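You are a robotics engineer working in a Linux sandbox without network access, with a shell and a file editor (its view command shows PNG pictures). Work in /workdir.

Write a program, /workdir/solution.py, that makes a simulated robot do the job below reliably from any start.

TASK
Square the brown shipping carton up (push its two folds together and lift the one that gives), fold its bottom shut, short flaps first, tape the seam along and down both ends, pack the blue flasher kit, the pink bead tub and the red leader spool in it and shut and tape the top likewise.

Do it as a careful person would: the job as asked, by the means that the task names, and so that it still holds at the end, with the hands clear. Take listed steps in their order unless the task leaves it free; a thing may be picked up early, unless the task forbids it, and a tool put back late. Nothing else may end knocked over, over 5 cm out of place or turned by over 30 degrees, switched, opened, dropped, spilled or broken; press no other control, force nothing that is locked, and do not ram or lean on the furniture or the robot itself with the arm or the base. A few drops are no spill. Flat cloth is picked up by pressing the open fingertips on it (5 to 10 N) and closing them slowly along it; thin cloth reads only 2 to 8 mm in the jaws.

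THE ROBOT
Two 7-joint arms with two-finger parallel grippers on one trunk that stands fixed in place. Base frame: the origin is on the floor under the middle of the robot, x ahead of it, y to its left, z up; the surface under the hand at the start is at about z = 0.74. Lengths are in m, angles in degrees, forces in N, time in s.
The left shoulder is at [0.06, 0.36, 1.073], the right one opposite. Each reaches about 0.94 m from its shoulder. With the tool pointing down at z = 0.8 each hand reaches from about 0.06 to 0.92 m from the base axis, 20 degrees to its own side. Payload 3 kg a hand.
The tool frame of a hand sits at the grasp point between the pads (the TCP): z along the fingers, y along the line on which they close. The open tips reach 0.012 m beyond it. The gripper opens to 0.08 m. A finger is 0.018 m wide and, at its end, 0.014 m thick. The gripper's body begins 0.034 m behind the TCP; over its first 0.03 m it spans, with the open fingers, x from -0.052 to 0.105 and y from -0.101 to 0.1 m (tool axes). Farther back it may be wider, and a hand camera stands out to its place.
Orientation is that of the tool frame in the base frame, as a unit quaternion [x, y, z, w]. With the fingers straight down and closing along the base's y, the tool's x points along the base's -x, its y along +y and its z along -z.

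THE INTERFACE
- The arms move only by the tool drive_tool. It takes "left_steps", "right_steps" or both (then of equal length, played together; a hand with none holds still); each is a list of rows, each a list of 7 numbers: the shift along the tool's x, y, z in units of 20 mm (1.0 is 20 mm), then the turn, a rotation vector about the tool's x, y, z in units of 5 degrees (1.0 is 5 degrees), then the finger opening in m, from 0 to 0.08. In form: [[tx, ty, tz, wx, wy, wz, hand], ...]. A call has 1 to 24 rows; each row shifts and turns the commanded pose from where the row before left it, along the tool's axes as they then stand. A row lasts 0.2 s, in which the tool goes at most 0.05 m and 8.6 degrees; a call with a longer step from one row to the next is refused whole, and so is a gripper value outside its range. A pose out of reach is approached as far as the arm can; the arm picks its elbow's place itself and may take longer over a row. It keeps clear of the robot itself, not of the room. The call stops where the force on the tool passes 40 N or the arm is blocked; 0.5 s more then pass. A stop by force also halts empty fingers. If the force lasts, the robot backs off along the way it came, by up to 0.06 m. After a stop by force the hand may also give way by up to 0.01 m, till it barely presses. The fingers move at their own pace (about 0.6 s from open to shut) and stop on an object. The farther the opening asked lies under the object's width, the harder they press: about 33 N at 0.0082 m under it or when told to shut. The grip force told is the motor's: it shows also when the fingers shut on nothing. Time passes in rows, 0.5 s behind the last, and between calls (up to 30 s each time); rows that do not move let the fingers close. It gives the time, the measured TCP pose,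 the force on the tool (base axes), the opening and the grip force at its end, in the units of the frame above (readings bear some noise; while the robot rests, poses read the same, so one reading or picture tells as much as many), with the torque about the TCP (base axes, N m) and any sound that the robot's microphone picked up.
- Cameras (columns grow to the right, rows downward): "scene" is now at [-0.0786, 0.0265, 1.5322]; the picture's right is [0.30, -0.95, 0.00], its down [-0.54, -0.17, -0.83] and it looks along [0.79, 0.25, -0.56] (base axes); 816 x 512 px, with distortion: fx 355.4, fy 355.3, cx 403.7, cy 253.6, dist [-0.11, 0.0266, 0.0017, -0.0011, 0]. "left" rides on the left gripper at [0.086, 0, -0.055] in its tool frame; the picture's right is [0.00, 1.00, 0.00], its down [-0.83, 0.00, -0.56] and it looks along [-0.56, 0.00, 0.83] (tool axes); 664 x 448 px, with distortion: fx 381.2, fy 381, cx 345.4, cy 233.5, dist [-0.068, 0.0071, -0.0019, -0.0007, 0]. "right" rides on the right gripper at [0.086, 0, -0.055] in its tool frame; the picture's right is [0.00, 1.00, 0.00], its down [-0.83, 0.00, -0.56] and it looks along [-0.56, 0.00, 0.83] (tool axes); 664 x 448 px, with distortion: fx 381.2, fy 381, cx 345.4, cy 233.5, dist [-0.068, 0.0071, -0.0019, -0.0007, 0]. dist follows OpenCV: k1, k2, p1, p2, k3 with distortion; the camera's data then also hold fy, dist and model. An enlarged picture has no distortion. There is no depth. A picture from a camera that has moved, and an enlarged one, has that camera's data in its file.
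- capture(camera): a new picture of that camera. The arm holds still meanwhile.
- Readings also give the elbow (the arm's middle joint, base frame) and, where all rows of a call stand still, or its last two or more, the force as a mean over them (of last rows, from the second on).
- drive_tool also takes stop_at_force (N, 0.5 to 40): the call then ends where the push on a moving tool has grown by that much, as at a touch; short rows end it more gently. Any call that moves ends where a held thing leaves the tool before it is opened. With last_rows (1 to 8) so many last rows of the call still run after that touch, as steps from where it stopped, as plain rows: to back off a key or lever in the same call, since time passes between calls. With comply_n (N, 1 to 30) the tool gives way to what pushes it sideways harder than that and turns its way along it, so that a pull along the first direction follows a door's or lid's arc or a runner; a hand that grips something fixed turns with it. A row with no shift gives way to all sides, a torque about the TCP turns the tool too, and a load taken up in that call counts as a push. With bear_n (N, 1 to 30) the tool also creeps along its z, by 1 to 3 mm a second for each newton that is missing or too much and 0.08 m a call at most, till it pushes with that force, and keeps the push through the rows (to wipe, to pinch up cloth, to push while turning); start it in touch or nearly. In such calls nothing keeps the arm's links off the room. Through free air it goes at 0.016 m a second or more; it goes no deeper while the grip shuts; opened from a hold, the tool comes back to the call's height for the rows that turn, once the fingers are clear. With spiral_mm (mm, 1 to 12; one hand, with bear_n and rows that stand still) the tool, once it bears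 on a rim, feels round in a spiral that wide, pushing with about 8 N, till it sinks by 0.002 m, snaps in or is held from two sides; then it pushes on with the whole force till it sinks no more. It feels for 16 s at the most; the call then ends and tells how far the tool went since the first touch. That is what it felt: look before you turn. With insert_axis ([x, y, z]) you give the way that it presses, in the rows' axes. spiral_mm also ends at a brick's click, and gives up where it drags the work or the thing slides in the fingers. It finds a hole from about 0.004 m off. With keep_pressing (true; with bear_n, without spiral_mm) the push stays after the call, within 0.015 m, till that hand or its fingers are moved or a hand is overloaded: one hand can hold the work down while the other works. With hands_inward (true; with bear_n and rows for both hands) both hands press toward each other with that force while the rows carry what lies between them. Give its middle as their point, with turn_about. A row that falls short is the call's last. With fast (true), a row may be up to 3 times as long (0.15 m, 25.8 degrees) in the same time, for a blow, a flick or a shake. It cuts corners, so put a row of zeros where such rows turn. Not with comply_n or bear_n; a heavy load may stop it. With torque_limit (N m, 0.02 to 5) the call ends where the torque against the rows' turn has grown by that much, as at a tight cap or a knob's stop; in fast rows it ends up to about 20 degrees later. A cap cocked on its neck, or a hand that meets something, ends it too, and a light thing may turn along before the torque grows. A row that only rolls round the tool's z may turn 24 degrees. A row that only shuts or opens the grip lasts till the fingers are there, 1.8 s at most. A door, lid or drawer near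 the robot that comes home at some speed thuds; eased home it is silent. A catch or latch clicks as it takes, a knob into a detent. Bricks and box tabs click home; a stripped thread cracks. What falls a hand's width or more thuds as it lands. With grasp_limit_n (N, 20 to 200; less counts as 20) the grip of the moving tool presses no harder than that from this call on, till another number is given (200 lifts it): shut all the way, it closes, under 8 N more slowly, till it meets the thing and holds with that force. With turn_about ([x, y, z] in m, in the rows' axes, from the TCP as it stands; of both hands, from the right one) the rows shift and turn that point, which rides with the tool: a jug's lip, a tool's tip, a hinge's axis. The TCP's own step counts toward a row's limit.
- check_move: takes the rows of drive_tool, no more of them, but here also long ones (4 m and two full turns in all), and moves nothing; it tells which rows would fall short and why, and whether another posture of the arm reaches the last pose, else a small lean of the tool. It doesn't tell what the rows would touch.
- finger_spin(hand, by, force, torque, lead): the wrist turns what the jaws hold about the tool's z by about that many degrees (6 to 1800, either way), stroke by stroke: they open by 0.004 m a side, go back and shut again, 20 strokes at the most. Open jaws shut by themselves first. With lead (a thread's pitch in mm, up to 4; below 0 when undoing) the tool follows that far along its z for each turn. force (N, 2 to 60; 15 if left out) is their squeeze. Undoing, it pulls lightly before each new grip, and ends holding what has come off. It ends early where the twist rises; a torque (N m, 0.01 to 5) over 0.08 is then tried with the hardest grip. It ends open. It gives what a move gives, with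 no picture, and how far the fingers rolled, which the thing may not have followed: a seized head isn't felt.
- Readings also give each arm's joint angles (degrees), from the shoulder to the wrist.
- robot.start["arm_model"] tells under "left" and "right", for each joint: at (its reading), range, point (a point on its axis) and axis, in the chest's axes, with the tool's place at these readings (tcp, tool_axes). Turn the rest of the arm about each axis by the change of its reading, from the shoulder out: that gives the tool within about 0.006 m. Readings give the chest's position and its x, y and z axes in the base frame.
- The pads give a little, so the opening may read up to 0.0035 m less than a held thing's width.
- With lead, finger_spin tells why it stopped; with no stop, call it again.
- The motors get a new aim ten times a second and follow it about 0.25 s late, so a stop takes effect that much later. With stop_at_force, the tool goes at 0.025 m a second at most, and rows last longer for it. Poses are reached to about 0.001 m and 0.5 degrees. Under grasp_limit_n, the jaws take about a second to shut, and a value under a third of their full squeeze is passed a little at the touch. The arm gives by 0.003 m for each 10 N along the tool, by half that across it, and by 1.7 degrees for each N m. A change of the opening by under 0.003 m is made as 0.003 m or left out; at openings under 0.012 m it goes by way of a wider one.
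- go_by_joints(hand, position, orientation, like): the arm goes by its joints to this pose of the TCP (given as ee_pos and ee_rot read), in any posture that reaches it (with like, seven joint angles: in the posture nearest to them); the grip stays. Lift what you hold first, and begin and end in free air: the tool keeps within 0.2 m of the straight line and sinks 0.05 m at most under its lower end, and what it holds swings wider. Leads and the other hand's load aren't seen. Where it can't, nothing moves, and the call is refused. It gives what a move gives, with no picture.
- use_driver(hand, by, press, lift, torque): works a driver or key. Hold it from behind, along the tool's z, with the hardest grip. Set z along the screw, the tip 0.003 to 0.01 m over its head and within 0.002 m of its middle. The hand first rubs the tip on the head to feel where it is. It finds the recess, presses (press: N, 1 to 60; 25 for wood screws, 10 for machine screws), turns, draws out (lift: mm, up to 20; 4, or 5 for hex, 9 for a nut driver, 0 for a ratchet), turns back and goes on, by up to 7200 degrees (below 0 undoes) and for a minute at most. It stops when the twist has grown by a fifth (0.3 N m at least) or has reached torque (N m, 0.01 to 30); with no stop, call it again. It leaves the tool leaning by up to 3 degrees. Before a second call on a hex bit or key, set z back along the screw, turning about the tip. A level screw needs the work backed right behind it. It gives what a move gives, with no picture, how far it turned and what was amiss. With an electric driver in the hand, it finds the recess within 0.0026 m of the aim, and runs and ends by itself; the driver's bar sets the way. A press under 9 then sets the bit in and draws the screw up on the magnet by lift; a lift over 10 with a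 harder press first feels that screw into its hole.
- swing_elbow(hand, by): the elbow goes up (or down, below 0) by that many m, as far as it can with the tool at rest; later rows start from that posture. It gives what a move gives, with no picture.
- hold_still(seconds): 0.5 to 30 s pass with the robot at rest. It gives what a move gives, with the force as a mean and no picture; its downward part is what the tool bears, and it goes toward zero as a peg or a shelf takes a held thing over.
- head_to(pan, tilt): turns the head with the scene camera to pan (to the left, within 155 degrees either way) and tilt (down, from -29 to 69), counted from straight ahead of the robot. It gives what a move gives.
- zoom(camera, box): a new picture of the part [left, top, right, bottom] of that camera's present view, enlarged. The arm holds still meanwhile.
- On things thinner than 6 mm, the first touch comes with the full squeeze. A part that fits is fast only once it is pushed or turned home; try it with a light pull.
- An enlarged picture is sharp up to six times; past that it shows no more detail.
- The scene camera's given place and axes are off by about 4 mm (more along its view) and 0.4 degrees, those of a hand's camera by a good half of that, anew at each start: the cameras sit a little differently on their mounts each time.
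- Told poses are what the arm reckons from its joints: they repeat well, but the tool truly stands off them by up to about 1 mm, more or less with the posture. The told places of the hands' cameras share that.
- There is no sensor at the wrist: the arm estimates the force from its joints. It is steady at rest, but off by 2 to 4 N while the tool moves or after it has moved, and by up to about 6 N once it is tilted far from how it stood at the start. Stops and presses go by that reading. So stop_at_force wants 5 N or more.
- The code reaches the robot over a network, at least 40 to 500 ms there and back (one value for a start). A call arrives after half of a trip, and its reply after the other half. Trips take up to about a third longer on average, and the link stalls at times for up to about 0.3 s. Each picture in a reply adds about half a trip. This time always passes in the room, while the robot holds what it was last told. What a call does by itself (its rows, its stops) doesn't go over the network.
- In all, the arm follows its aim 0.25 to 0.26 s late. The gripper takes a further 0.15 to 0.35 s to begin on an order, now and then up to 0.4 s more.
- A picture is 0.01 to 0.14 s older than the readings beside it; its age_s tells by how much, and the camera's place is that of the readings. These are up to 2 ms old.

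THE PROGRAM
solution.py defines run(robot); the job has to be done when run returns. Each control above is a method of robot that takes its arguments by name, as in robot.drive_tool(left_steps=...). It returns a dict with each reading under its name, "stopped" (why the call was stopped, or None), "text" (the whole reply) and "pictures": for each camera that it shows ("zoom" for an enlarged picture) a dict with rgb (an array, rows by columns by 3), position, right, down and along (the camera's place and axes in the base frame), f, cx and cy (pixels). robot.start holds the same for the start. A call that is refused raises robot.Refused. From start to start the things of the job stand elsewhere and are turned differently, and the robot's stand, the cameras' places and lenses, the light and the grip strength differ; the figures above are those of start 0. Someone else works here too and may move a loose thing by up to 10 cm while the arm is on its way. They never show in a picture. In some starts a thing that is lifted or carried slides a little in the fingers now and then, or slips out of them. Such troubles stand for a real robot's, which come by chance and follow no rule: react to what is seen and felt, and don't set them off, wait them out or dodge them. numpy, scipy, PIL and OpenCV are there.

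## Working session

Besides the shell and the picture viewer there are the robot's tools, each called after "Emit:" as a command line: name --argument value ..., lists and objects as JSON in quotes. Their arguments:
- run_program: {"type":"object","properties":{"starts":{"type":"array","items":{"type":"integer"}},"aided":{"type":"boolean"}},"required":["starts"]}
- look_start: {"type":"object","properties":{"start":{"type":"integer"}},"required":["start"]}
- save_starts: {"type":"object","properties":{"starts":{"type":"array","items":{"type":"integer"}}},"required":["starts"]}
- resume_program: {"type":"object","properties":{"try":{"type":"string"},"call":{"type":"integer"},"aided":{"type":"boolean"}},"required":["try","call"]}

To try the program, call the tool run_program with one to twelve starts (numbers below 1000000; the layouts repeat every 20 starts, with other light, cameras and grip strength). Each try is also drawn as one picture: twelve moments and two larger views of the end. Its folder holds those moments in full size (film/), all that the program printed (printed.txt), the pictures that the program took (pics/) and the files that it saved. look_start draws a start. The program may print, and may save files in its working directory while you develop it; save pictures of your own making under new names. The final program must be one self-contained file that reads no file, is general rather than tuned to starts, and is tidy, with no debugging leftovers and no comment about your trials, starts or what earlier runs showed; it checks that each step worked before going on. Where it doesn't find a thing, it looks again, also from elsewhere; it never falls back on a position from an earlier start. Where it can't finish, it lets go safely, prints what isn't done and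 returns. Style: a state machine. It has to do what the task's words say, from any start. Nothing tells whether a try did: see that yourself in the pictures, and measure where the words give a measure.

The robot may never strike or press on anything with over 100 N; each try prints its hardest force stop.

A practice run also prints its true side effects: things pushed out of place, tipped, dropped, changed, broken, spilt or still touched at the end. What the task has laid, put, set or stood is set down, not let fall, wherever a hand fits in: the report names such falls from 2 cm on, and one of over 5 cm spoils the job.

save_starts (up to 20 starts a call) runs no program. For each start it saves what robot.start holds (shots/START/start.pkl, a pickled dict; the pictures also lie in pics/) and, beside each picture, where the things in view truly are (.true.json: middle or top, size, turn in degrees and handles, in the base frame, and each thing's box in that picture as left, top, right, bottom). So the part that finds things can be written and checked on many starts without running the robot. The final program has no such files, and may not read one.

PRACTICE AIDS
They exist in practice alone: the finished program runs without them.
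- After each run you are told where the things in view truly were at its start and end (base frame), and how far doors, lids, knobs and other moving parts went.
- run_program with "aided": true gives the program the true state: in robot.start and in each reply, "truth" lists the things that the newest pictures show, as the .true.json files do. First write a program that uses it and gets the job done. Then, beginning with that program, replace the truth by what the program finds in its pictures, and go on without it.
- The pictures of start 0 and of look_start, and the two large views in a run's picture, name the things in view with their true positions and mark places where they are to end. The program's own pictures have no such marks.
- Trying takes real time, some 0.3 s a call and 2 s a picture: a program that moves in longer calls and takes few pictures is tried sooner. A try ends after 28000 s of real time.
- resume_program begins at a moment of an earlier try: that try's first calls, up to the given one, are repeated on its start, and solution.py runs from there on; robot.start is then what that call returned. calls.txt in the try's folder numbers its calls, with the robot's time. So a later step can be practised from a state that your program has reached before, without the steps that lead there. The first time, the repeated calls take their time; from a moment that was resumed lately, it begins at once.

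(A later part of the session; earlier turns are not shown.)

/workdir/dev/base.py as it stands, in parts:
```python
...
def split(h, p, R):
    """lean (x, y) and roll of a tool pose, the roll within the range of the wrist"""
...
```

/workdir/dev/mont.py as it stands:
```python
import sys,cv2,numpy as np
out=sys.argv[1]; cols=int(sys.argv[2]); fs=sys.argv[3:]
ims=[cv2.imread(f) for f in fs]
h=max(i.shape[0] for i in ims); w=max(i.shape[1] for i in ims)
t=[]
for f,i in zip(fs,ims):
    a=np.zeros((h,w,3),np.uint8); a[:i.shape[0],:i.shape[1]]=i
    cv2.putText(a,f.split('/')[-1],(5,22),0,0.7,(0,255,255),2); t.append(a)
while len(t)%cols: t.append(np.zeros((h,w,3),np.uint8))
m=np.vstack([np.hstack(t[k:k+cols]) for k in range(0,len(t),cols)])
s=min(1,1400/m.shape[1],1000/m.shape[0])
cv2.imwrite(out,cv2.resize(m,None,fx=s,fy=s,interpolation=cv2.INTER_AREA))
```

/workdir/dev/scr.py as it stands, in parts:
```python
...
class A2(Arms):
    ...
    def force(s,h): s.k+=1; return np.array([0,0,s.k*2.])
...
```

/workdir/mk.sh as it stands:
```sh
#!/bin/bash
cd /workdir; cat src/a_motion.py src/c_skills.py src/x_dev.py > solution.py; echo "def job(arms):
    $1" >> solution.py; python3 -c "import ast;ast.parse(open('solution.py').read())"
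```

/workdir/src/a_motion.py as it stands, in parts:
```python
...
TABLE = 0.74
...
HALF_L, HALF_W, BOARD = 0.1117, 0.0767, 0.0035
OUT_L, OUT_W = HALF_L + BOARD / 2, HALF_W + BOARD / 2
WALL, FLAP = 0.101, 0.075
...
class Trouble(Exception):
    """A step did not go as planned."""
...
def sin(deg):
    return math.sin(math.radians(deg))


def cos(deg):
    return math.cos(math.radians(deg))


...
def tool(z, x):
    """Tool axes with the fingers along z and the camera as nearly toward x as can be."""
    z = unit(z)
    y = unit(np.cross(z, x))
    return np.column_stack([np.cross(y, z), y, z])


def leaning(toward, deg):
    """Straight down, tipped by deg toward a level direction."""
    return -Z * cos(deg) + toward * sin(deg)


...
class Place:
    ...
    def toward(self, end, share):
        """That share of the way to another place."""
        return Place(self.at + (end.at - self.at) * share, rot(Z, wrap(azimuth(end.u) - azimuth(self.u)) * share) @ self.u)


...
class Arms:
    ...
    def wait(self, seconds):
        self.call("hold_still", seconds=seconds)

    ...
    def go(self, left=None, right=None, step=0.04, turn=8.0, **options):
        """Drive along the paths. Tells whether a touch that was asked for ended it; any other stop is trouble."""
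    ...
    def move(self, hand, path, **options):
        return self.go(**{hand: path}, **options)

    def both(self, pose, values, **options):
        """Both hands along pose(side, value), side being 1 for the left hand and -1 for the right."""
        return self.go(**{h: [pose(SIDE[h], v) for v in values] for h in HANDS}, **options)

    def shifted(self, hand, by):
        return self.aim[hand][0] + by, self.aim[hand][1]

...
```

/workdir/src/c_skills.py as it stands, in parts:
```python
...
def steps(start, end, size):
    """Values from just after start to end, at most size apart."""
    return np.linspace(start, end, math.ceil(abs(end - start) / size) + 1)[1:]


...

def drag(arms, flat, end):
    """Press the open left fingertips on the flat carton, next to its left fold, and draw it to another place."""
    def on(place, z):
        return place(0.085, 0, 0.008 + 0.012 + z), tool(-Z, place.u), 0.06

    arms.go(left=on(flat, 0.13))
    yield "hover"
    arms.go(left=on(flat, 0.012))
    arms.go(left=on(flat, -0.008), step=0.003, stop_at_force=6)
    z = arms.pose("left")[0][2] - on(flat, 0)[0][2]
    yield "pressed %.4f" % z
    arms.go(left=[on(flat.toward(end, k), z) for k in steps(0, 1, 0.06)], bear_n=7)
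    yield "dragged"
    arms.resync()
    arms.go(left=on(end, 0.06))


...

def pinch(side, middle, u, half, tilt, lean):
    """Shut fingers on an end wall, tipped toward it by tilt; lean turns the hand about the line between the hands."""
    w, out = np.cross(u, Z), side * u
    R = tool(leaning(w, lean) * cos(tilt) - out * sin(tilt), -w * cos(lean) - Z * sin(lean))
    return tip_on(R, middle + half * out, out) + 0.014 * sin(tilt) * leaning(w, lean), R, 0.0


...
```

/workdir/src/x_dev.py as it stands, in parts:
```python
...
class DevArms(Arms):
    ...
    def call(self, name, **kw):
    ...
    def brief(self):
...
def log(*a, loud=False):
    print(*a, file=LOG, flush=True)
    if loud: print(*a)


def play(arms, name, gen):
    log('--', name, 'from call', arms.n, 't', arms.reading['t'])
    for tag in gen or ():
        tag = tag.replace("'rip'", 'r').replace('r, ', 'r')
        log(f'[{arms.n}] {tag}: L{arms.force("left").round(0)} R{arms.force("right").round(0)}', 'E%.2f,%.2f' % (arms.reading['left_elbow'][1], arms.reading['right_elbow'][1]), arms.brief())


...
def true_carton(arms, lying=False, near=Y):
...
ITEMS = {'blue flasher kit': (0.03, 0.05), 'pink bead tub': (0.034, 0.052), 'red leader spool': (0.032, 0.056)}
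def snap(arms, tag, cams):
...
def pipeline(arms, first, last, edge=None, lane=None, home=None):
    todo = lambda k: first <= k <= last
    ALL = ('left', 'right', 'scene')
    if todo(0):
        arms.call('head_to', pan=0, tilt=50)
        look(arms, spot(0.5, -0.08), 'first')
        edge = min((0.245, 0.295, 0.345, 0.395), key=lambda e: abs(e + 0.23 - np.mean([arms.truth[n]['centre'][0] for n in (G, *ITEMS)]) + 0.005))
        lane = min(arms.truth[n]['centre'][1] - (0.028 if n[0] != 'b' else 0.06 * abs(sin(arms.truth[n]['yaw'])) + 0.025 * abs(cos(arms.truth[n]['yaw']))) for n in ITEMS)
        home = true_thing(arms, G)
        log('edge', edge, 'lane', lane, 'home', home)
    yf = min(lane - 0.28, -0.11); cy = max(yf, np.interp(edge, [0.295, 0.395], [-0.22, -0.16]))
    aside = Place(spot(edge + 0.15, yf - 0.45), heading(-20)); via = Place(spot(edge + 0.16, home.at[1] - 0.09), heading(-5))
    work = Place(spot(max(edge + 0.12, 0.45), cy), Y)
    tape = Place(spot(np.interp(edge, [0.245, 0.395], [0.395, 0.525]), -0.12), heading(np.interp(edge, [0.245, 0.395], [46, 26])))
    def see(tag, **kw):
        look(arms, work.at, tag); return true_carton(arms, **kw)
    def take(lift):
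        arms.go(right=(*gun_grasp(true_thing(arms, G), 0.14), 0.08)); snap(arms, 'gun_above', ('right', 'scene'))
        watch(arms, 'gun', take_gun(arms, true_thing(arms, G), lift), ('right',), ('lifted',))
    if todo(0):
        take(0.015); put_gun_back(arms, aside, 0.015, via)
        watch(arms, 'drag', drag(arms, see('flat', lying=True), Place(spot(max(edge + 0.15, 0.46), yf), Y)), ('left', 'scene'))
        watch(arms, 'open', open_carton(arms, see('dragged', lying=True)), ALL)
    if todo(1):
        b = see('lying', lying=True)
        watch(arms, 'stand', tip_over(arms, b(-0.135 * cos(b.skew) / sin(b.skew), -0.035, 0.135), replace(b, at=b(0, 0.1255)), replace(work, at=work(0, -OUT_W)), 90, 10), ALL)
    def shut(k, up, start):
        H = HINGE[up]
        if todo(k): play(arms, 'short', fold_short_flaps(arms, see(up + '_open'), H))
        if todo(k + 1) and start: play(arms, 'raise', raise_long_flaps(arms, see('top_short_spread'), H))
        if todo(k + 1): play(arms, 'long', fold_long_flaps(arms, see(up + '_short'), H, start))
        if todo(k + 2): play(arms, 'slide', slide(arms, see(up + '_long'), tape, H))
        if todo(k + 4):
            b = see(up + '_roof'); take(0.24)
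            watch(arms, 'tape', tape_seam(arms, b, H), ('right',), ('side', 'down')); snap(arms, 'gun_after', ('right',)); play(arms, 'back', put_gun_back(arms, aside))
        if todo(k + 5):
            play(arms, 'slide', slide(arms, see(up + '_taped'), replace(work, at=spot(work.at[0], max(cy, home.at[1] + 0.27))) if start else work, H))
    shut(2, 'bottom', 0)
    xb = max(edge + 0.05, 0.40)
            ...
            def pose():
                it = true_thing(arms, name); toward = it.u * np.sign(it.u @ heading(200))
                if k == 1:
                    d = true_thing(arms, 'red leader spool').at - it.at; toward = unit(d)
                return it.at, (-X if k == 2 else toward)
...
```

```bash
cd /workdir; ls runs | tail -3; for d in $(ls runs | tail -3); do echo == $d; cut -c1-200 runs/$d/log.txt; done
```

```text
057_start17
057_start18
057_start4
== 057_start17
[7] look first C[0.396, 0.057, 0.742] y-85 t0 gun[0.491, -0.3, 0.769] kit[0.603, 0.257, 0.755] tub[0.501, 0.282, 0.757] spool[0.378, 0.29, 0.756]
edge 0.245 lane 0.19201885646454894 home Place(at=array([ 0.491, -0.3  ,  0.74 ]), u=array([0.9511, 0.309 , 0.    ]), skew=90.0)
[10] look gun_above C[0.396, 0.057, 0.742] y-85 t0 gun[0.491, -0.3, 0.769] kit[0.603, 0.257, 0.755] tub[0.501, 0.282, 0.757] spool[0.378, 0.29, 0.756]
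-- gun from call 10 t 12.1
[11] hover: L[-1. -0.  0.] R[ 0. -0.  0.] E0.37,-0.35 C[0.396, 0.057, 0.742] y-85 t0
[15] lifted: L[ 1. -1. -0.] R[-1. -0. -3.] E0.37,-0.36 C[0.396, 0.057, 0.742] y-85 t0
[16] look gun_lifted C[0.396, 0.057, 0.742] y-85 t0 gun[0.491, -0.301, 0.785] kit[0.603, 0.257, 0.755] tub[0.501, 0.282, 0.757] spool[0.378, 0.29, 0.756]
[26] look flat C[0.396, 0.057, 0.742] y-85 t0 gun[0.396, -0.56, 0.769] kit[0.603, 0.257, 0.755] tub[0.501, 0.282, 0.757] spool[0.378, 0.29, 0.756]
-- drag from call 26 t 33.6
[27] hover: L[-0. -2.  0.] R[ 0. -2.  2.] E0.33,-0.35 C[0.396, 0.057, 0.742] y-85 t0
[29] look drag_hover C[0.396, 0.057, 0.742] y-85 t0 kit[0.603, 0.257, 0.755] tub[0.501, 0.282, 0.757] spool[0.378, 0.29, 0.756]
  stop 31 stopped in row 6 (left hand): the force on the tool changed by as much as was asked; the commanded pose now lies on the row's line, as far along as the tool got [] [0.4 1.8 0.4] [-0.7 -1.4  
[31] pressed 0.0008: L[0. 2. 0.] R[-1. -1.  2.] E0.27,-0.35 C[0.396, 0.056, 0.742] y-85 t0
[32] dragged: L[-2.  2.  9.] R[-1. -1.  1.] E0.21,-0.35 C[0.446, -0.104, 0.742] y-95 t0
[39] look dragged C[0.446, -0.104, 0.742] y-95 t0 gun[0.396, -0.56, 0.769] kit[0.603, 0.257, 0.755] tub[0.501, 0.282, 0.757] spool[0.378, 0.29, 0.756]
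-- open from call 39 t 51.0
[40] hover: L[-2. -0. -2.] R[ 0. -1.  0.] E0.27,-0.35 C[0.446, -0.104, 0.742] y-95 t0
[43] look open_hover C[0.446, -0.104, 0.742] y-95 t0 kit[0.603, 0.257, 0.755] tub[0.501, 0.282, 0.757] spool[0.378, 0.29, 0.756]
[46] squeezed: L[ 3. 28.  7.] R[ -3. -28.   1.] E0.22,-0.37 C[0.447, -0.103, 0.742] y-95 t0
[49] lifted: L[ 0.  0. -0.] R[ 0. -5.  1.] E0.29,-0.34 C[0.446, -0.109, 0.743] y-95 t1 lw=70
[51] rest: L[ 0. -2.  0.] R[ 1. -1.  3.] E0.29,-0.35 C[0.446, -0.102, 0.742] y-95 t0 lw=23
[52] nest: L[-0. -1.  0.] R[ 1. -0. -1.] E0.29,-0.36 C[0.446, -0.102, 0.742] y-95 t0 lw=20
[53] n60: L[-2. 14.  6.] R[ -8. -22.  26.] E0.29,-0.34 C[0.447, -0.1, 0.742] y-95 t0 lw=56
  stop 54 stopped in row 8 (right hand): the force on the tool passed its limit at 40 N (the readings are from after the stop); the commanded pose is now the measured one [] [-0.2  2.   0.9] [ 0.  -4.
TROUBLE stopped in row 8 (right hand): the force on the tool passed its limit at 40 N (the readings are from after the stop); the commanded pose is now the measured one 54 [-18.1, 47.6, 45.9, 138.4, -
== 057_start18
[7] look first C[0.574, -0.055, 0.742] y-93 t0 gun[0.584, -0.41, 0.769] kit[0.713, 0.132, 0.755] tub[0.615, 0.137, 0.757] spool[0.495, 0.177, 0.756]
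edge 0.345 lane 0.06701885646454894 home Place(at=array([ 0.584, -0.41 ,  0.74 ]), u=array([0.9994, 0.0349, 0.    ]), skew=90.0)
[10] look gun_above C[0.574, -0.055, 0.742] y-93 t0 gun[0.584, -0.41, 0.769] kit[0.713, 0.132, 0.755] tub[0.615, 0.137, 0.757] spool[0.495, 0.177, 0.756]
-- gun from call 10 t 12.9
[11] hover: L[1. 0. 1.] R[ 0. -1. -0.] E0.38,-0.38 C[0.574, -0.055, 0.742] y-93 t0
[15] lifted: L[ 0. -0.  0.] R[ 0. -1. -5.] E0.38,-0.38 C[0.574, -0.055, 0.742] y-93 t0
[16] look gun_lifted C[0.574, -0.055, 0.742] y-93 t0 gun[0.585, -0.411, 0.783] kit[0.713, 0.132, 0.755] tub[0.615, 0.137, 0.757] spool[0.495, 0.177, 0.756]
[26] look flat C[0.574, -0.055, 0.742] y-93 t0 gun[0.496, -0.664, 0.769] kit[0.713, 0.132, 0.755] tub[0.615, 0.137, 0.757] spool[0.495, 0.177, 0.756]
-- drag from call 26 t 34.1
[27] hover: L[-2.  2.  0.] R[ 1. -0. -1.] E0.24,-0.36 C[0.574, -0.055, 0.742] y-93 t0
[29] look drag_hover C[0.574, -0.055, 0.742] y-93 t0 kit[0.713, 0.132, 0.755] tub[0.615, 0.137, 0.757] spool[0.495, 0.177, 0.756]
  stop 31 stopped in row 6 (left hand): the force on the tool changed by as much as was asked; the commanded pose now lies on the row's line, as far along as the tool got [] [-2.3  0.4  1. ] [ 1.5  0.
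[31] pressed 0.0011: L[-2.  0.  1.] R[ 2.  0. -0.] E0.21,-0.36 C[0.574, -0.055, 0.742] y-93 t0
[32] dragged: L[4. 4. 9.] R[ 2.  0. -0.] E0.14,-0.36 C[0.518, -0.194, 0.742] y-84 t0
[39] look dragged C[0.518, -0.194, 0.742] y-84 t0 gun[0.496, -0.664, 0.769] kit[0.713, 0.132, 0.755] tub[0.615, 0.137, 0.757] spool[0.495, 0.177, 0.756]
-- open from call 39 t 53.8
[40] hover: L[-2.  3.  3.] R[ 1. -1.  1.] E0.21,-0.38 C[0.518, -0.194, 0.742] y-84 t0
[43] look open_hover C[0.518, -0.194, 0.742] y-84 t0 kit[0.713, 0.132, 0.755] tub[0.615, 0.137, 0.757] spool[0.495, 0.177, 0.756]
[46] squeezed: L[-3. 27.  8.] R[  2. -28.  -0.] E0.17,-0.40 C[0.519, -0.194, 0.742] y-84 t0
[49] lifted: L[-3.  5.  2.] R[-1. -5. -0.] E0.22,-0.36 C[0.519, -0.201, 0.743] y-84 t1 lw=71
[51] rest: L[-0.  0. -0.] R[-0. -1.  0.] E0.22,-0.38 C[0.518, -0.195, 0.742] y-84 t0 lw=23
[52] nest: L[-1.  0. -1.] R[ 1. -2.  1.] E0.22,-0.38 C[0.518, -0.192, 0.742] y-84 t0 lw=21
[53] n60: L[-3.  8.  5.] R[ 1. -5.  4.] E0.22,-0.37 C[0.519, -0.195, 0.742] y-84 t0 lw=62
[54] n84: L[-1.  4.  1.] R[ 2. -4.  3.] E0.29,-0.36 C[0.518, -0.197, 0.742] y-84 t0 lw=86
[55] pressed: L[-1.  4.  1.] R[ 1. -4.  6.] E0.29,-0.36 C[0.518, -0.197, 0.742] y-84 t0 lw=86
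[56] left gone: L[-1. -0. -1.] R[ 2. -1.  2.] E0.30,-0.36 C[0.511, -0.118, 0.742] y-84 t0 lw=31
[57] n134: L[ 1.  1. -1.] R[0. 0. 2.] E0.30,-0.33 C[0.511, -0.118, 0.742] y-84 t0 lw=31
[60] free: L[ 0. -0.  0.] R[ 1. -0.  2.] E0.30,-0.36 C[0.511, -0.118, 0.742] y-84 t0 lw=31
[66] look lying C[0.511, -0.118, 0.742] y-84 t0 lw=31 gun[0.496, -0.664, 0.769] kit[0.713, 0.132, 0.755] tub[0.615, 0.137, 0.757] spool[0.495, 0.177, 0.756]
-- stand from call 66 t 111.1
[67] hover: L[-0.  1. -0.] R[ 2. -1.  4.] E0.22,-0.46 C[0.511, -0.118, 0.742] y-84 t0 lw=31
[70] look stand_hover C[0.511, -0.118, 0.742] y-84 t0 lw=31 gun[0.496, -0.664, 0.769] kit[0.713, 0.132, 0.755] tub[0.615, 0.137, 0.757] spool[0.495, 0.177, 0.756]
[72] pinched: L[-1.  1. -3.] R[ 2. -2.  5.] E0.17,-0.45 C[0.511, -0.118, 0.742] y-84 t0 lw=20
[74] moved: L[-1. -1. -2.] R[ 2. -2.  4.] E0.17,-0.50 C[0.511, -0.118, 0.742] y-84 t0 lw=20
[83] look end C[0.511, -0.118, 0.742] y-84 t0 lw=20 gun[0.496, -0.664, 0.769] kit[0.713, 0.132, 0.755] tub[0.615, 0.137, 0.757] spool[0.495, 0.177, 0.756]
== 057_start4
[7] look first C[0.562, -0.054, 0.742] y-78 t0 gun[0.576, -0.41, 0.769] kit[0.695, 0.237, 0.755] tub[0.572, 0.16, 0.757] spool[0.474, 0.116, 0.756]
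edge 0.345 lane 0.08800000000000001 home Place(at=array([ 0.576, -0.41 ,  0.74 ]), u=array([0.9205, 0.3907, 0.    ]), skew=90.0)
[10] look gun_above C[0.562, -0.054, 0.742] y-78 t0 gun[0.576, -0.41, 0.769] kit[0.695, 0.237, 0.755] tub[0.572, 0.16, 0.757] spool[0.474, 0.116, 0.756]
-- gun from call 10 t 13.1
[11] hover: L[-2. -1. -1.] R[ 2. -1.  1.] E0.38,-0.38 C[0.562, -0.054, 0.742] y-78 t0
[15] lifted: L[-2. -1. -1.] R[ 1. -1. -4.] E0.38,-0.38 C[0.562, -0.054, 0.742] y-78 t0
[16] look gun_lifted C[0.562, -0.054, 0.742] y-78 t0 gun[0.576, -0.41, 0.784] kit[0.695, 0.237, 0.755] tub[0.572, 0.16, 0.757] spool[0.474, 0.116, 0.756]
[26] look flat C[0.562, -0.054, 0.742] y-78 t0 gun[0.495, -0.643, 0.769] kit[0.695, 0.237, 0.755] tub[0.572, 0.16, 0.757] spool[0.474, 0.116, 0.756]
-- drag from call 26 t 35.4
[27] hover: L[-2. -1.  0.] R[ 1. -0. -1.] E0.25,-0.36 C[0.562, -0.054, 0.742] y-78 t0
[29] look drag_hover C[0.562, -0.054, 0.742] y-78 t0 kit[0.695, 0.237, 0.755] tub[0.572, 0.16, 0.757] spool[0.474, 0.116, 0.756]
  stop 31 stopped in row 6 (left hand): the force on the tool changed by as much as was asked; the commanded pose now lies on the row's line, as far along as the tool got [] [-2.3 -0.1  1.4] [ 1.4 -0.
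[31] pressed 0.0004: L[-2. -0.  1.] R[ 1. -0. -1.] E0.21,-0.36 C[0.562, -0.054, 0.742] y-78 t0
[32] dragged: L[-1.  3.  7.] R[ 1. -0. -2.] E0.16,-0.36 C[0.522, -0.18, 0.742] y-76 t0
[39] look dragged C[0.522, -0.18, 0.742] y-75 t0 gun[0.495, -0.643, 0.769] kit[0.695, 0.237, 0.755] tub[0.572, 0.16, 0.757] spool[0.474, 0.116, 0.756]
-- open from call 39 t 55.1
[40] hover: L[-2. -1. -2.] R[ 1. -2. -1.] E0.22,-0.38 C[0.522, -0.18, 0.742] y-75 t0
[43] look open_hover C[0.522, -0.18, 0.742] y-75 t0 kit[0.695, 0.237, 0.755] tub[0.572, 0.16, 0.757] spool[0.474, 0.116, 0.756]
[46] squeezed: L[-8. 23.  8.] R[  8. -23.   0.] E0.17,-0.39 C[0.522, -0.181, 0.742] y-75 t0
  stop 48 stopped in row 22 (right hand): the force on the tool passed its limit at 45 N (the readings are from after the stop); the commanded pose is now the measured one [] [-4.   4.3  0.1] [ 2.4 -3
TROUBLE stopped in row 22 (right hand): the force on the tool passed its limit at 45 N (the readings are from after the stop); the commanded pose is now the measured one 48 [42.2, 38.8, 1.4, 115.9, 1.
```

```bash
cd /workdir; ls runs/057_start17/film runs/057_start17/pics | head -50; python3 dev/mont.py /tmp/a.png 2 $(ls runs/057_start17/film/* | tail -2) $(ls runs/057_start4/film/* | tail -2)
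```

```text
runs/057_start17/film:
00_0s.png
01_9s.png
02_19s.png
03_25s.png
04_31s.png
05_44s.png
06_50s.png
07_61s.png
08_69s.png
09_76s.png
10_85s.png
11_85s.png

runs/057_start17/pics:
000_left.json
000_left.png
000_right.json
000_right.png
000_scene.json
000_scene.png
006_left.json
006_left.png
007_right.json
007_right.png
008_zoom.json
008_zoom.png
010_right.json
010_right.png
011_zoom.json
011_zoom.png
019_right.json
019_right.png
029_left.json
029_left.png
030_right.json
030_right.png
031_zoom.json
031_zoom.png
034_left.json
034_left.png
035_zoom.json
035_zoom.png
045_left.json
045_left.png
046_right.json
046_right.png
047_zoom.json
047_zoom.png
049_left.json
```

View /tmp/a.png

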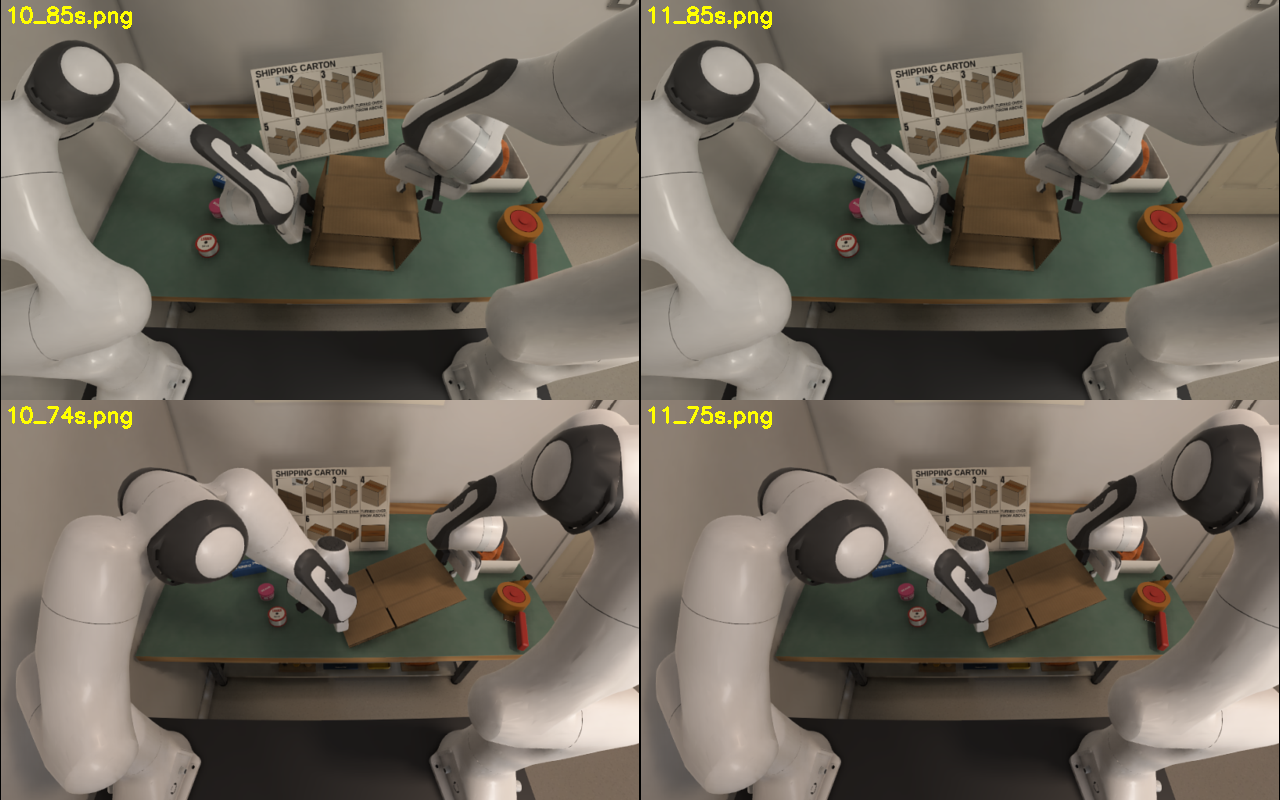

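```bash
cd /workdir; cat >> src/x_dev.py <<'E'
def test_squeeze(arms, trials):
    for lt, rt, sq, zl in trials:
        snap(arms, 'x', ('scene',))
        flat = true_carton(arms, True); u = flat.u
        def L(inw, z=0.0):
            R = tool(leaning(-u, lt), u)
            low = max(0, 0.018 * sin(lt))
            return flat(0.11 - inw, 0, z + low) - R @ [-0.009, 0, 0.012], R, 0.04
        def Rr(inw, z=0.0):
            R = tool(leaning(u, rt), -u)
            return flat(-0.26 + inw + min(0, 0.011 * sin(rt)), 0, z + max(0, 0.018 * sin(rt))) - R @ [-0.009, 0, 0.012], R, 0.04
        arms.go(L(-0.01, 0.03), Rr(-0.01, 0.03)); arms.go(L(-0.01, zl), Rr(-0.01, 0.003), step=0.008)
        arms.go(L(sq, zl), Rr(sq, 0.003), step=0.003)
        s = 'lt %d rt %d sq %.3f zl %.4f: F %s %s' % (lt, rt, sq, zl, arms.force('left').round(), arms.force('right').round())
        for z in (0.013, 0.03):
            arms.go(right=Rr(sq, z), step=0.003); s += ' | %s %s' % (arms.force('right').round(), arms.brief().split(']')[1])
        log(s, loud=True)
        arms.go(right=Rr(sq, 0.003), step=0.005); arms.go(L(-0.01, zl), Rr(-0.01, 0.003), step=0.005); arms.go(L(-0.01, 0.03), Rr(-0.01, 0.03))


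E
./mk.sh 'test_squeeze(arms,[(0,0,.005,0),(0,-12,.005,0),(7,0,.005,0),(7,-12,.005,0),(7,-12,.003,0),(7,-12,.008,0),(15,-12,.005,0),(7,-20,.005,.001),(7,-20,.005,.003),(7,12,.005,0),(0,0,.002,0)])'
```

```text
(no output)
```

Emit:
resume_program --try "057_start4" --call 43 --aided true

```text
start 4: the program ran to its end; ended at 211 s after 99 calls; force stops 0; side effects: none; picture: runs/058_start4/film.png
truly, at the start (base frame, m): brown shipping carton middle [0.562, -0.054, 0.742], turned -78.0 degrees; blue flasher kit middle [0.695, 0.237, 0.755], turned 104.0 degrees; brown shipping carton inside top [0.518, -0.064, 0.818], turned -78.0 degrees; pink bead tub middle [0.572, 0.16, 0.757], turned -53.0 degrees; red leader spool middle [0.474, 0.116, 0.756], turned -86.0 degrees; brown shipping carton back wall middle [0.594, -0.201, 0.751], turned to 178.0 degrees (shut 90.0, open 0.0); brown shipping carton back bottom flap middle [0.507, -0.22, 0.751], turned to 0.0 degrees (shut 90.0, open 0.0); brown shipping carton back top flap middle [0.681, -0.182, 0.751], turned to 0.0 degrees (shut 90.0, open 0.0); red tape gun middle [0.576, -0.41, 0.769], turned 23.0 degrees; brown shipping carton front bottom flap middle [0.475, -0.073, 0.742], turned to 0.0 degrees (shut 90.0, open 0.0); brown shipping carton left wall middle [0.554, -0.02, 0.748], turned to 2.0 degrees (shut 90.0, open 0.0); brown shipping carton left bottom flap middle [0.471, -0.038, 0.748], turned to 0.0 degrees (shut 90.0, open 0.0); brown shipping carton front top flap middle [0.649, -0.035, 0.742], turned to 0.0 degrees (shut 90.0, open 0.0); brown shipping carton left top flap middle [0.637, -0.002, 0.748], turned to 0.0 degrees (shut 90.0, open 0.0); carton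 leaflet middle [0.884, -0.062, 0.873], turned -87.0 degrees
truly, at the end (base frame, m): brown shipping carton middle [0.529, -0.211, 0.742], turned -75.0 degrees; blue flasher kit middle [0.695, 0.237, 0.755], turned 104.0 degrees; brown shipping carton inside top [0.486, -0.222, 0.818], turned -75.0 degrees; pink bead tub middle [0.572, 0.16, 0.757], turned -53.0 degrees; red leader spool middle [0.474, 0.116, 0.756], turned -86.0 degrees; brown shipping carton right wall middle [0.576, -0.39, 0.744], turned to 2.0 degrees (shut 90.0, open 0.0); brown shipping carton left wall middle [0.52, -0.177, 0.748], turned to 2.0 degrees (shut 90.0, open 0.0); brown shipping carton back wall middle [0.567, -0.356, 0.751], turned to 178.0 degrees (shut 90.0, open 0.0); brown shipping carton right bottom flap middle [0.494, -0.412, 0.744], turned to 0.0 degrees (shut 90.0, open 0.0); brown shipping carton right top flap middle [0.659, -0.368, 0.744], turned to 0.0 degrees (shut 90.0, open 0.0); brown shipping carton left bottom flap middle [0.438, -0.199, 0.748], turned to 0.1 degrees (shut 90.0, open 0.0); brown shipping carton left top flap middle [0.602, -0.155, 0.748], turned to 0.0 degrees (shut 90.0, open 0.0); brown shipping carton back bottom flap middle [0.482, -0.379, 0.751], turned to 0.0 degrees (shut 90.0, open 0.0); brown shipping carton back top flap middle [0.653, -0.333, 0.751], turned to 0.0 degrees (shut 90.0, open 0.0); brown shipping carton front bottom flap middle [0.443, -0.234, 0.742], turned to 0.0 degrees (shut 90.0, open 0.0); brown shipping carton front top flap middle [0.615, -0.188, 0.742], turned to 0.0 degrees (shut 90.0, open 0.0)
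truly, parts that move: brown shipping carton back wall turns from 90 (shut) to 0 (open) degrees: 178 at the start, 178 to 178 on the way, 178 at the end; brown shipping carton back bottom flap turns from 90 (shut) to 0 (open) degrees: 0 at the start, 0 to 0 on the way, 0 at the end; brown shipping carton back top flap turns from 90 (shut) to 0 (open) degrees: 0 at the start, 0 to 0 on the way, 0 at the end; brown shipping carton front bottom flap turns from 90 (shut) to 0 (open) degrees: 0 at the start, 0 to 0 on the way, 0 at the end; brown shipping carton left wall turns from 90 (shut) to 0 (open) degrees: 2 at the start, 2 to 2 on the way, 2 at the end; brown shipping carton left bottom flap turns from 90 (shut) to 0 (open) degrees: 0 at the start, 0 to 0.1 on the way, 0.1 at the end; brown shipping carton front top flap turns from 90 (shut) to 0 (open) degrees: 0 at the start, 0 to 0 on the way, 0 at the end; brown shipping carton left top flap turns from 90 (shut) to 0 (open) degrees: 0 at the start, 0 to 0 on the way, 0 at the end
lt 0 rt 0 sq 0.005 zl 0.0000: F [-4. 10.  2.] [  4. -10.   0.] | [  4. -11.  -1.]  y-75 t1 | [  6. -10.  -1.]  y-75 t3
lt 0 rt -12 sq 0.005 zl 0.0000: F [-6. 11.  5.] [  3. -10.  -0.] | [  3. -10.  -1.]  y-75 t1 | [ 2. -8. -1.]  y-75 t4
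lt 7 rt 0 sq 0.005 zl 0.0000: F [-5.  7.  6.] [ 4. -8. -1.] | [  3. -10.  -2.]  y-75 t1 | [ 4. -9. -0.]  y-75 t4
lt 7 rt -12 sq 0.005 zl 0.0000: F [-4.  7.  2.] [ 2. -9. -0.] | [  3. -10.  -0.]  y-75 t1 | [ 4. -7.  0.]  y-75 t4
lt 7 rt -12 sq 0.003 zl 0.0000: F [-2.  5.  0.] [ 1. -7.  1.] | [ 1. -6. -0.]  y-75 t1 | [ 1. -4. -2.]  y-75 t4
lt 7 rt -12 sq 0.008 zl 0.0000: F [-6. 15.  5.] [  5. -18.   0.] | [  5. -16.   1.]  y-75 t2 | [  6. -13.   0.]  y-75 t4
lt 15 rt -12 sq 0.005 zl 0.0000: F [-3.  7.  0.] [ 4. -7. -2.] | [ 3. -7. -1.]  y-75 t2 | [ 3. -5. -1.]  y-75 t4
lt 7 rt -20 sq 0.005 zl 0.0010: F [-5.  7.  1.] [ 2. -7.  2.] | [ 2. -8.  0.]  y-75 t1 | [ 2. -6. -0.]  y-75 t4
lt 7 rt -20 sq 0.005 zl 0.0030: F [-4.  4. -2.] [ 3. -6.  0.] | [ 4. -8.  1.]  y-75 t1 | [ 2. -5.  2.]  y-75 t4
lt 7 rt 12 sq 0.005 zl 0.0000: F [-4.  6. -1.] [ 2. -6. -1.] | [ 2. -5. -2.]  y-75 t1 | [ 3. -5. -2.]  y-75 t4
lt 0 rt 0 sq 0.002 zl 0.0000: F [-2.  2.  0.] [ 1. -4.  1.] | [ 1. -3. -1.]  y-75 t0 | [-0. -2.  0.]  y-75 t0
```

```bash
cd /workdir; python3 - <<'E'
s=open('src/x_dev.py').read()
a=s.index('def test_squeeze')
s=s[:a]+'''def test_squeeze(arms, trials):
    for lt, rt, sq, zl, zr in trials:
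        snap(arms, 'x', ('scene',))
        flat = true_carton(arms, True); u = flat.u
        def L(inw, z=0.0):
            return flat(0.11 - inw, 0, z) - tool(leaning(-u, lt), u) @ [-0.009, 0, 0.012], tool(leaning(-u, lt), u), 0.04
        def Rr(inw, z=0.0):
            R = tool(leaning(u, rt), -u)
            return flat(-0.26 + inw + min(0, 0.011 * sin(rt)), 0, z) - R @ [-0.009, 0, 0.012], R, 0.04
        arms.go(L(-0.008, 0.02), Rr(-0.008, 0.02)); arms.go(L(-0.008, zl), Rr(-0.008, zr), step=0.008)
        arms.go(L(sq, zl), Rr(sq, zr), step=0.003)
        s = 'lt %d rt %d sq %.3f zl %.4f zr %.4f: F %s %s' % (lt, rt, sq, zl, zr, arms.force('left').round(), arms.force('right').round())
        for z in (0.015,):
            arms.go(right=Rr(sq, zr + z), step=0.003); s += ' | %s %s' % (arms.force('right').round(), arms.brief().split(']')[1])
        log(s, loud=True)
        arms.go(right=Rr(sq, zr), step=0.005); arms.go(L(-0.008, zl), Rr(-0.008, zr), step=0.005); arms.go(L(-0.008, 0.02), Rr(-0.008, 0.02))
        log('    after', arms.brief().split(']')[1], loud='lw' in arms.brief())


'''
open('src/x_dev.py','w').write(s)
E
./mk.sh 'test_squeeze(arms,[(8,8,.010,.003,.009),(8,8,.014,.003,.005),(8,8,.014,.003,.007),(8,8,.014,.003,.011),(8,8,.014,.005,.009),(8,-8,.014,.003,.003),(0,0,.014,0,.001),(-8,8,.014,0.001,.009),(8,8,.014,.003,.009)])'
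```

```text
(no output)
```

Emit:
resume_program --try "057_start4" --call 43 --aided true

```text
start 4: the program ran to its end; ended at 124 s after 44 calls; force stops 1, the hardest at 40 N; side effects: none; picture: runs/059_start4/film.png
truly, at the start (base frame, m): brown shipping carton middle [0.562, -0.054, 0.742], turned -78.0 degrees; blue flasher kit middle [0.695, 0.237, 0.755], turned 104.0 degrees; brown shipping carton inside top [0.518, -0.064, 0.818], turned -78.0 degrees; pink bead tub middle [0.572, 0.16, 0.757], turned -53.0 degrees; red leader spool middle [0.474, 0.116, 0.756], turned -86.0 degrees; brown shipping carton back wall middle [0.594, -0.201, 0.751], turned to 178.0 degrees (shut 90.0, open 0.0); brown shipping carton back bottom flap middle [0.507, -0.22, 0.751], turned to 0.0 degrees (shut 90.0, open 0.0); brown shipping carton back top flap middle [0.681, -0.182, 0.751], turned to 0.0 degrees (shut 90.0, open 0.0); red tape gun middle [0.576, -0.41, 0.769], turned 23.0 degrees; brown shipping carton front bottom flap middle [0.475, -0.073, 0.742], turned to 0.0 degrees (shut 90.0, open 0.0); brown shipping carton left wall middle [0.554, -0.02, 0.748], turned to 2.0 degrees (shut 90.0, open 0.0); brown shipping carton left bottom flap middle [0.471, -0.038, 0.748], turned to 0.0 degrees (shut 90.0, open 0.0); brown shipping carton front top flap middle [0.649, -0.035, 0.742], turned to 0.0 degrees (shut 90.0, open 0.0); brown shipping carton left top flap middle [0.637, -0.002, 0.748], turned to 0.0 degrees (shut 90.0, open 0.0); carton leaflet middle [0.884, -0.062, 0.873], turned -87.0 degrees
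truly, at the end (base frame, m): brown shipping carton middle [0.523, -0.183, 0.742], turned -75.0 degrees; blue flasher kit middle [0.695, 0.237, 0.755], turned 104.0 degrees; brown shipping carton inside top [0.479, -0.195, 0.818], turned -75.0 degrees; pink bead tub middle [0.572, 0.16, 0.757], turned -53.0 degrees; red leader spool middle [0.474, 0.116, 0.756], turned -86.0 degrees; brown shipping carton left wall middle [0.513, -0.149, 0.748], turned to 2.0 degrees (shut 90.0, open 0.0); brown shipping carton right wall middle [0.571, -0.362, 0.744], turned to 2.0 degrees (shut 90.0, open 0.0); brown shipping carton left top flap middle [0.595, -0.127, 0.748], turned to 0.0 degrees (shut 90.0, open 0.0); brown shipping carton right bottom flap middle [0.489, -0.384, 0.744], turned to -0.0 degrees (shut 90.0, open 0.0); brown shipping carton left bottom flap middle [0.431, -0.172, 0.748], turned to 0.0 degrees (shut 90.0, open 0.0); brown shipping carton right top flap middle [0.653, -0.339, 0.744], turned to -0.0 degrees (shut 90.0, open 0.0); brown shipping carton back wall middle [0.562, -0.328, 0.751], turned to 178.0 degrees (shut 90.0, open 0.0); brown shipping carton back bottom flap middle [0.476, -0.351, 0.751], turned to 0.0 degrees (shut 90.0, open 0.0); brown shipping carton front top flap middle [0.608, -0.16, 0.742], turned to 0.1 degrees (shut 90.0, open 0.0); brown shipping carton front bottom flap middle [0.437, -0.207, 0.742], turned to 0.0 degrees (shut 90.0, open 0.0); brown shipping carton back top flap middle [0.648, -0.304, 0.751], turned to 0.0 degrees (shut 90.0, open 0.0)
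truly, parts that move: brown shipping carton back wall turns from 90 (shut) to 0 (open) degrees: 178 at the start, 170.3 to 178 on the way, 178 at the end; brown shipping carton back bottom flap turns from 90 (shut) to 0 (open) degrees: 0 at the start, 0 to 0 on the way, 0 at the end; brown shipping carton back top flap turns from 90 (shut) to 0 (open) degrees: 0 at the start, 0 to 0 on the way, 0 at the end; brown shipping carton front bottom flap turns from 90 (shut) to 0 (open) degrees: 0 at the start, 0 to 0 on the way, 0 at the end; brown shipping carton left wall turns from 90 (shut) to 0 (open) degrees: 2 at the start, 2 to 9.7 on the way, 2 at the end; brown shipping carton left bottom flap turns from 90 (shut) to 0 (open) degrees: 0 at the start, 0 to 0 on the way, 0 at the end; brown shipping carton front top flap turns from 90 (shut) to 0 (open) degrees: 0 at the start, 0 to 0.1 on the way, 0.1 at the end; brown shipping carton left top flap turns from 90 (shut) to 0 (open) degrees: 0 at the start, 0 to 0 on the way, 0 at the end
lt 8 rt 8 sq 0.010 zl 0.0030 zr 0.0090: F [-7. 18.  5.] [  7. -19.   0.] | [  5. -17.   0.]  y-75 t0 lw=9
lt 8 rt 8 sq 0.014 zl 0.0030 zr 0.0050: F [-10.  26.   9.] [  6. -23.  -0.] | [  7. -24.   0.]  y-75 t3
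lt 8 rt 8 sq 0.014 zl 0.0030 zr 0.0070: F [-9. 26. 10.] [  9. -25.   0.] | [  7. -24.   0.]  y-75 t0 lw=8
lt 8 rt 8 sq 0.014 zl 0.0030 zr 0.0110: F [-9. 26.  9.] [  8. -26.   2.] | [  6. -22.   2.]  y-75 t0 lw=10
lt 8 rt 8 sq 0.014 zl 0.0050 zr 0.0090: F [-12.  25.   8.] [  7. -24.   1.] | [  7. -22.   0.]  y-75 t0 lw=9
TROUBLE stopped in row 3 (left hand): the force on the tool passed its limit at 40 N (the readings are from after the stop); the commanded pose is now the measured one 43 [39.3, 38.5, 4.5, 118.6, 4.5, 16.6, -36.6] [3.2, 33.4, -11.6, 127.9, -4.5, 16.7, -107.1] C[0.523, -0.183, 0.742] y-75 t0
```

```bash
cd /workdir; python3 - <<'E'
s=open('src/c_skills.py').read()
a=s.index('def drag('); b=s.index('def pinch(')
s=s[:a]+'''def press(arms, hand, pose, force, deepest=0.02):
    """Lower the hand along pose(depth) until it bears down with that force; tells the depth."""
    depth, free = 0.0, min(arms.force(hand)[2], 3)
    while (missing := force + free - arms.force(hand)[2]) > 1.5:
        depth += min(0.005, missing / 3000)
        if depth > deepest:
            raise Trouble("there is nothing to press on")
        arms.move(hand, pose(depth), step=0.003)
    return depth


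def drag(arms, flat, end):
    """Press the open left fingertips on the flat carton and draw it to another place."""
    def on(place, z):
        return place(-0.03, 0, 0.022 + z), tool(-Z, place.u), 0.07

    arms.go(left=on(flat, 0.13))
    yield "hover"
    arms.go(left=on(flat, 0.002), step=0.025)
    depth = press(arms, "left", lambda d: on(flat, 0.002 - d), 7)
    yield "pressed %.4f" % depth
    arms.go(left=[on(flat.toward(end, k), 0.002 - depth) for k in steps(0, 1, 0.06)])
    yield "dragged"
    arms.go(left=on(end, 0.06))


def upper_crease(tube, angle):
    """The inside of the lying carton's upper right crease, when its short walls stand at that angle."""
    return tube(-INNER_L - 2 * INNER_W * cos(angle), 0, BOARD + 2 * INNER_W * sin(angle))


def corner_at(tube, point, tilt):
    """The open right hand across the creases, with the tip of its right finger at a point."""
    R = tool(leaning(tube.u, tilt), -tube.w)
    return point - R @ [0, -0.0175, 0.012], R, 0.035


def open_carton(arms, flat, higher=0.0, squeeze=0.011, peak=130):
    """Push the two folds together, lift the right one and take it past square, so that the walls stay upright.

    The folds only give when the fingertips push on them at the height of their creases.
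    """
    u = flat.u

    def stop(inward, tilt=7.0, z=0.0):
        R = tool(leaning(-u, tilt), u)
        height = np.interp(tilt, [7, 18, 33], [0.0048, 0.009, 0.016])
        return flat(INNER_L - inward, 0, height + z) - R @ [-0.009, 0, 0.012], R, 0.04

    def pushing(side, inward, z=0.0):
        return stop(inward, 7, z) if side > 0 else corner_at(flat, upper_crease(flat, 2) + inward * u + (z + higher) * Z, 10)

    def lifting(side, angle):
        inward = np.interp(angle, [8, 30, 84], [squeeze, 0.004, 0.002])
        if side > 0:
            return stop(inward, np.interp(angle, [40, 58, 80], [7, 18, 33]))
        return corner_at(flat, upper_crease(flat, angle) + inward * u + (0.002 + higher) * Z, 10)

    arms.both(lambda s, z: pushing(s, -0.012, z), [0.13])
    yield "hover"
    arms.both(lambda s, z: pushing(s, -0.012, z), [0.025])
    arms.both(lambda s, z: pushing(s, -0.012, z), [0], step=0.007)
    arms.both(pushing, [squeeze], step=0.003)
    yield "squeezed"
    arms.go(right=lifting(-1, 8), step=0.003)
    yield "a8"
    arms.both(lifting, steps(8, 34, 1.5))
    yield "a34"
    arms.both(lifting, steps(34, 60, 2.5))
    yield "a60"
    arms.both(lifting, steps(60, 84, 2.5))
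    yield "a84"
    on_top = lambda angle, depth: corner_at(flat, upper_crease(flat, angle) + 0.002 * u + (0.002 - depth) * Z, 4)
    arms.go(right=on_top(84, 0), turn=2)
    depth = press(arms, "right", lambda d: on_top(84, d), 18)
    yield "pressed %.4f" % depth
    arms.go(left=[arms.shifted("left", 0.02 * u + 0.04 * Z), (flat(0.22, 0.03, 0.25), tool(-Z, u))])
    yield "left gone"
    yield from bend(arms, on_top, depth, 84, peak)


def bend(arms, on_top, depth, start, peak):
    """Take the walls to the peak angle with the hand that presses on the top, and let them come back."""
    def eased(angle):
        return on_top(angle, depth - np.interp(abs(angle - 90), [12, 32], [0, 0.005]))

    arms.go(right=[eased(a) for a in steps(start, peak, 3)])
    yield "peak"
    arms.wait(5)
    yield "held"
    arms.go(right=[on_top(a, depth - 0.012) for a in steps(peak, 90, 4)])
    arms.go(right=arms.shifted("right", 0.08 * Z))
    yield "free"


def square_up(arms, tube, peak):
    """Bend the lying carton's walls to the peak angle by pressing on its top."""
    def on_top(angle, depth):
        return corner_at(tube, upper_crease(tube, angle) + (0.01 if peak > 90 else 0.165) * tube.u + (0.005 - depth) * Z, 0)

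    arms.go(right=on_top(tube.skew, -0.1))
    yield "hover"
    arms.go(right=on_top(tube.skew, 0), step=0.025)
    depth = press(arms, "right", lambda d: on_top(tube.skew, d), 16)
    yield "pressed %.4f" % depth
    yield from bend(arms, on_top, depth, tube.skew, peak)


'''+s[b:]
open('src/c_skills.py','w').write(s)
s=open('src/a_motion.py').read()
s=s.replace("OUT_L, OUT_W =","INNER_L, INNER_W = 0.11, 0.075\nOUT_L, OUT_W =")
open('src/a_motion.py','w').write(s)
s=open('src/x_dev.py').read()
s=s[:s.index('def test_squeeze')]
s=s.replace("""    if todo(1):
        b = see('lying', lying=True)
""","""    if todo(1):
        b = see('lying', lying=True); peak = 130
        for _ in range(4):
            log('peak', peak, 'rest', b.skew, loud=True)
            if abs(b.skew - 90) < 1.5: break
            give = abs(peak - b.skew); peak = 90 + give * np.sign(90 - b.skew)
            play(arms, 'square', square_up(arms, b, peak)); b = see('lying', lying=True)
""")
s=s.replace("edge = min((0.245, 0.295, 0.345, 0.395), key=lambda e: abs(e + 0.23 - np.mean([arms.truth[n]['centre'][0] for n in (G, *ITEMS)]) + 0.005))","edge = min((0.245, 0.295, 0.345, 0.395), key=lambda e: abs(e + 0.225 - np.mean([arms.truth[n]['centre'][0] for n in (G, *ITEMS)])))")
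s=s.replace("        lane = min(arms.truth","        edge = table_edge(arms)\n        lane = min(arms.truth")
s+='''def table_edge(arms):
    pic = arms.call('capture', camera='scene')['pictures']['scene']
    x, y = np.meshgrid(np.arange(0.15, 0.6, 0.002), np.arange(-0.3, 0.1, 0.01), indexing='ij')
    R = np.array([pic['right'], pic['down'], pic['along']]); K = np.array([[pic['f'], 0, pic['cx']], [0, pic['fy'], pic['cy']], [0, 0, 1]])
    m = cv2.projectPoints((np.stack([x, y, 0 * x + TABLE], -1).reshape(-1, 3) - pic['position']) @ R.T, np.zeros(3), np.zeros(3), K, np.array(pic['dist']))[0].reshape(*x.shape, 2).astype(np.float32)
    im = cv2.blur(cv2.remap(pic['rgb'], m[..., 0], m[..., 1], cv2.INTER_LINEAR).astype(float), (3, 3))
    g = ((im[..., 1] > im[..., 0] * 1.08) & (im[..., 1] > im[..., 2] * 1.0) & (im.sum(-1) > 60)).mean(1) > 0.35
    return min((0.245, 0.295, 0.345, 0.395), key=lambda e: abs(e - x[np.argmax(np.convolve(g, np.ones(8))[7:] == 8), 0]))


'''
open('src/x_dev.py','w').write(s)
E
./mk.sh 'pipeline(arms,0,1)'
```

```text
(no output)
```

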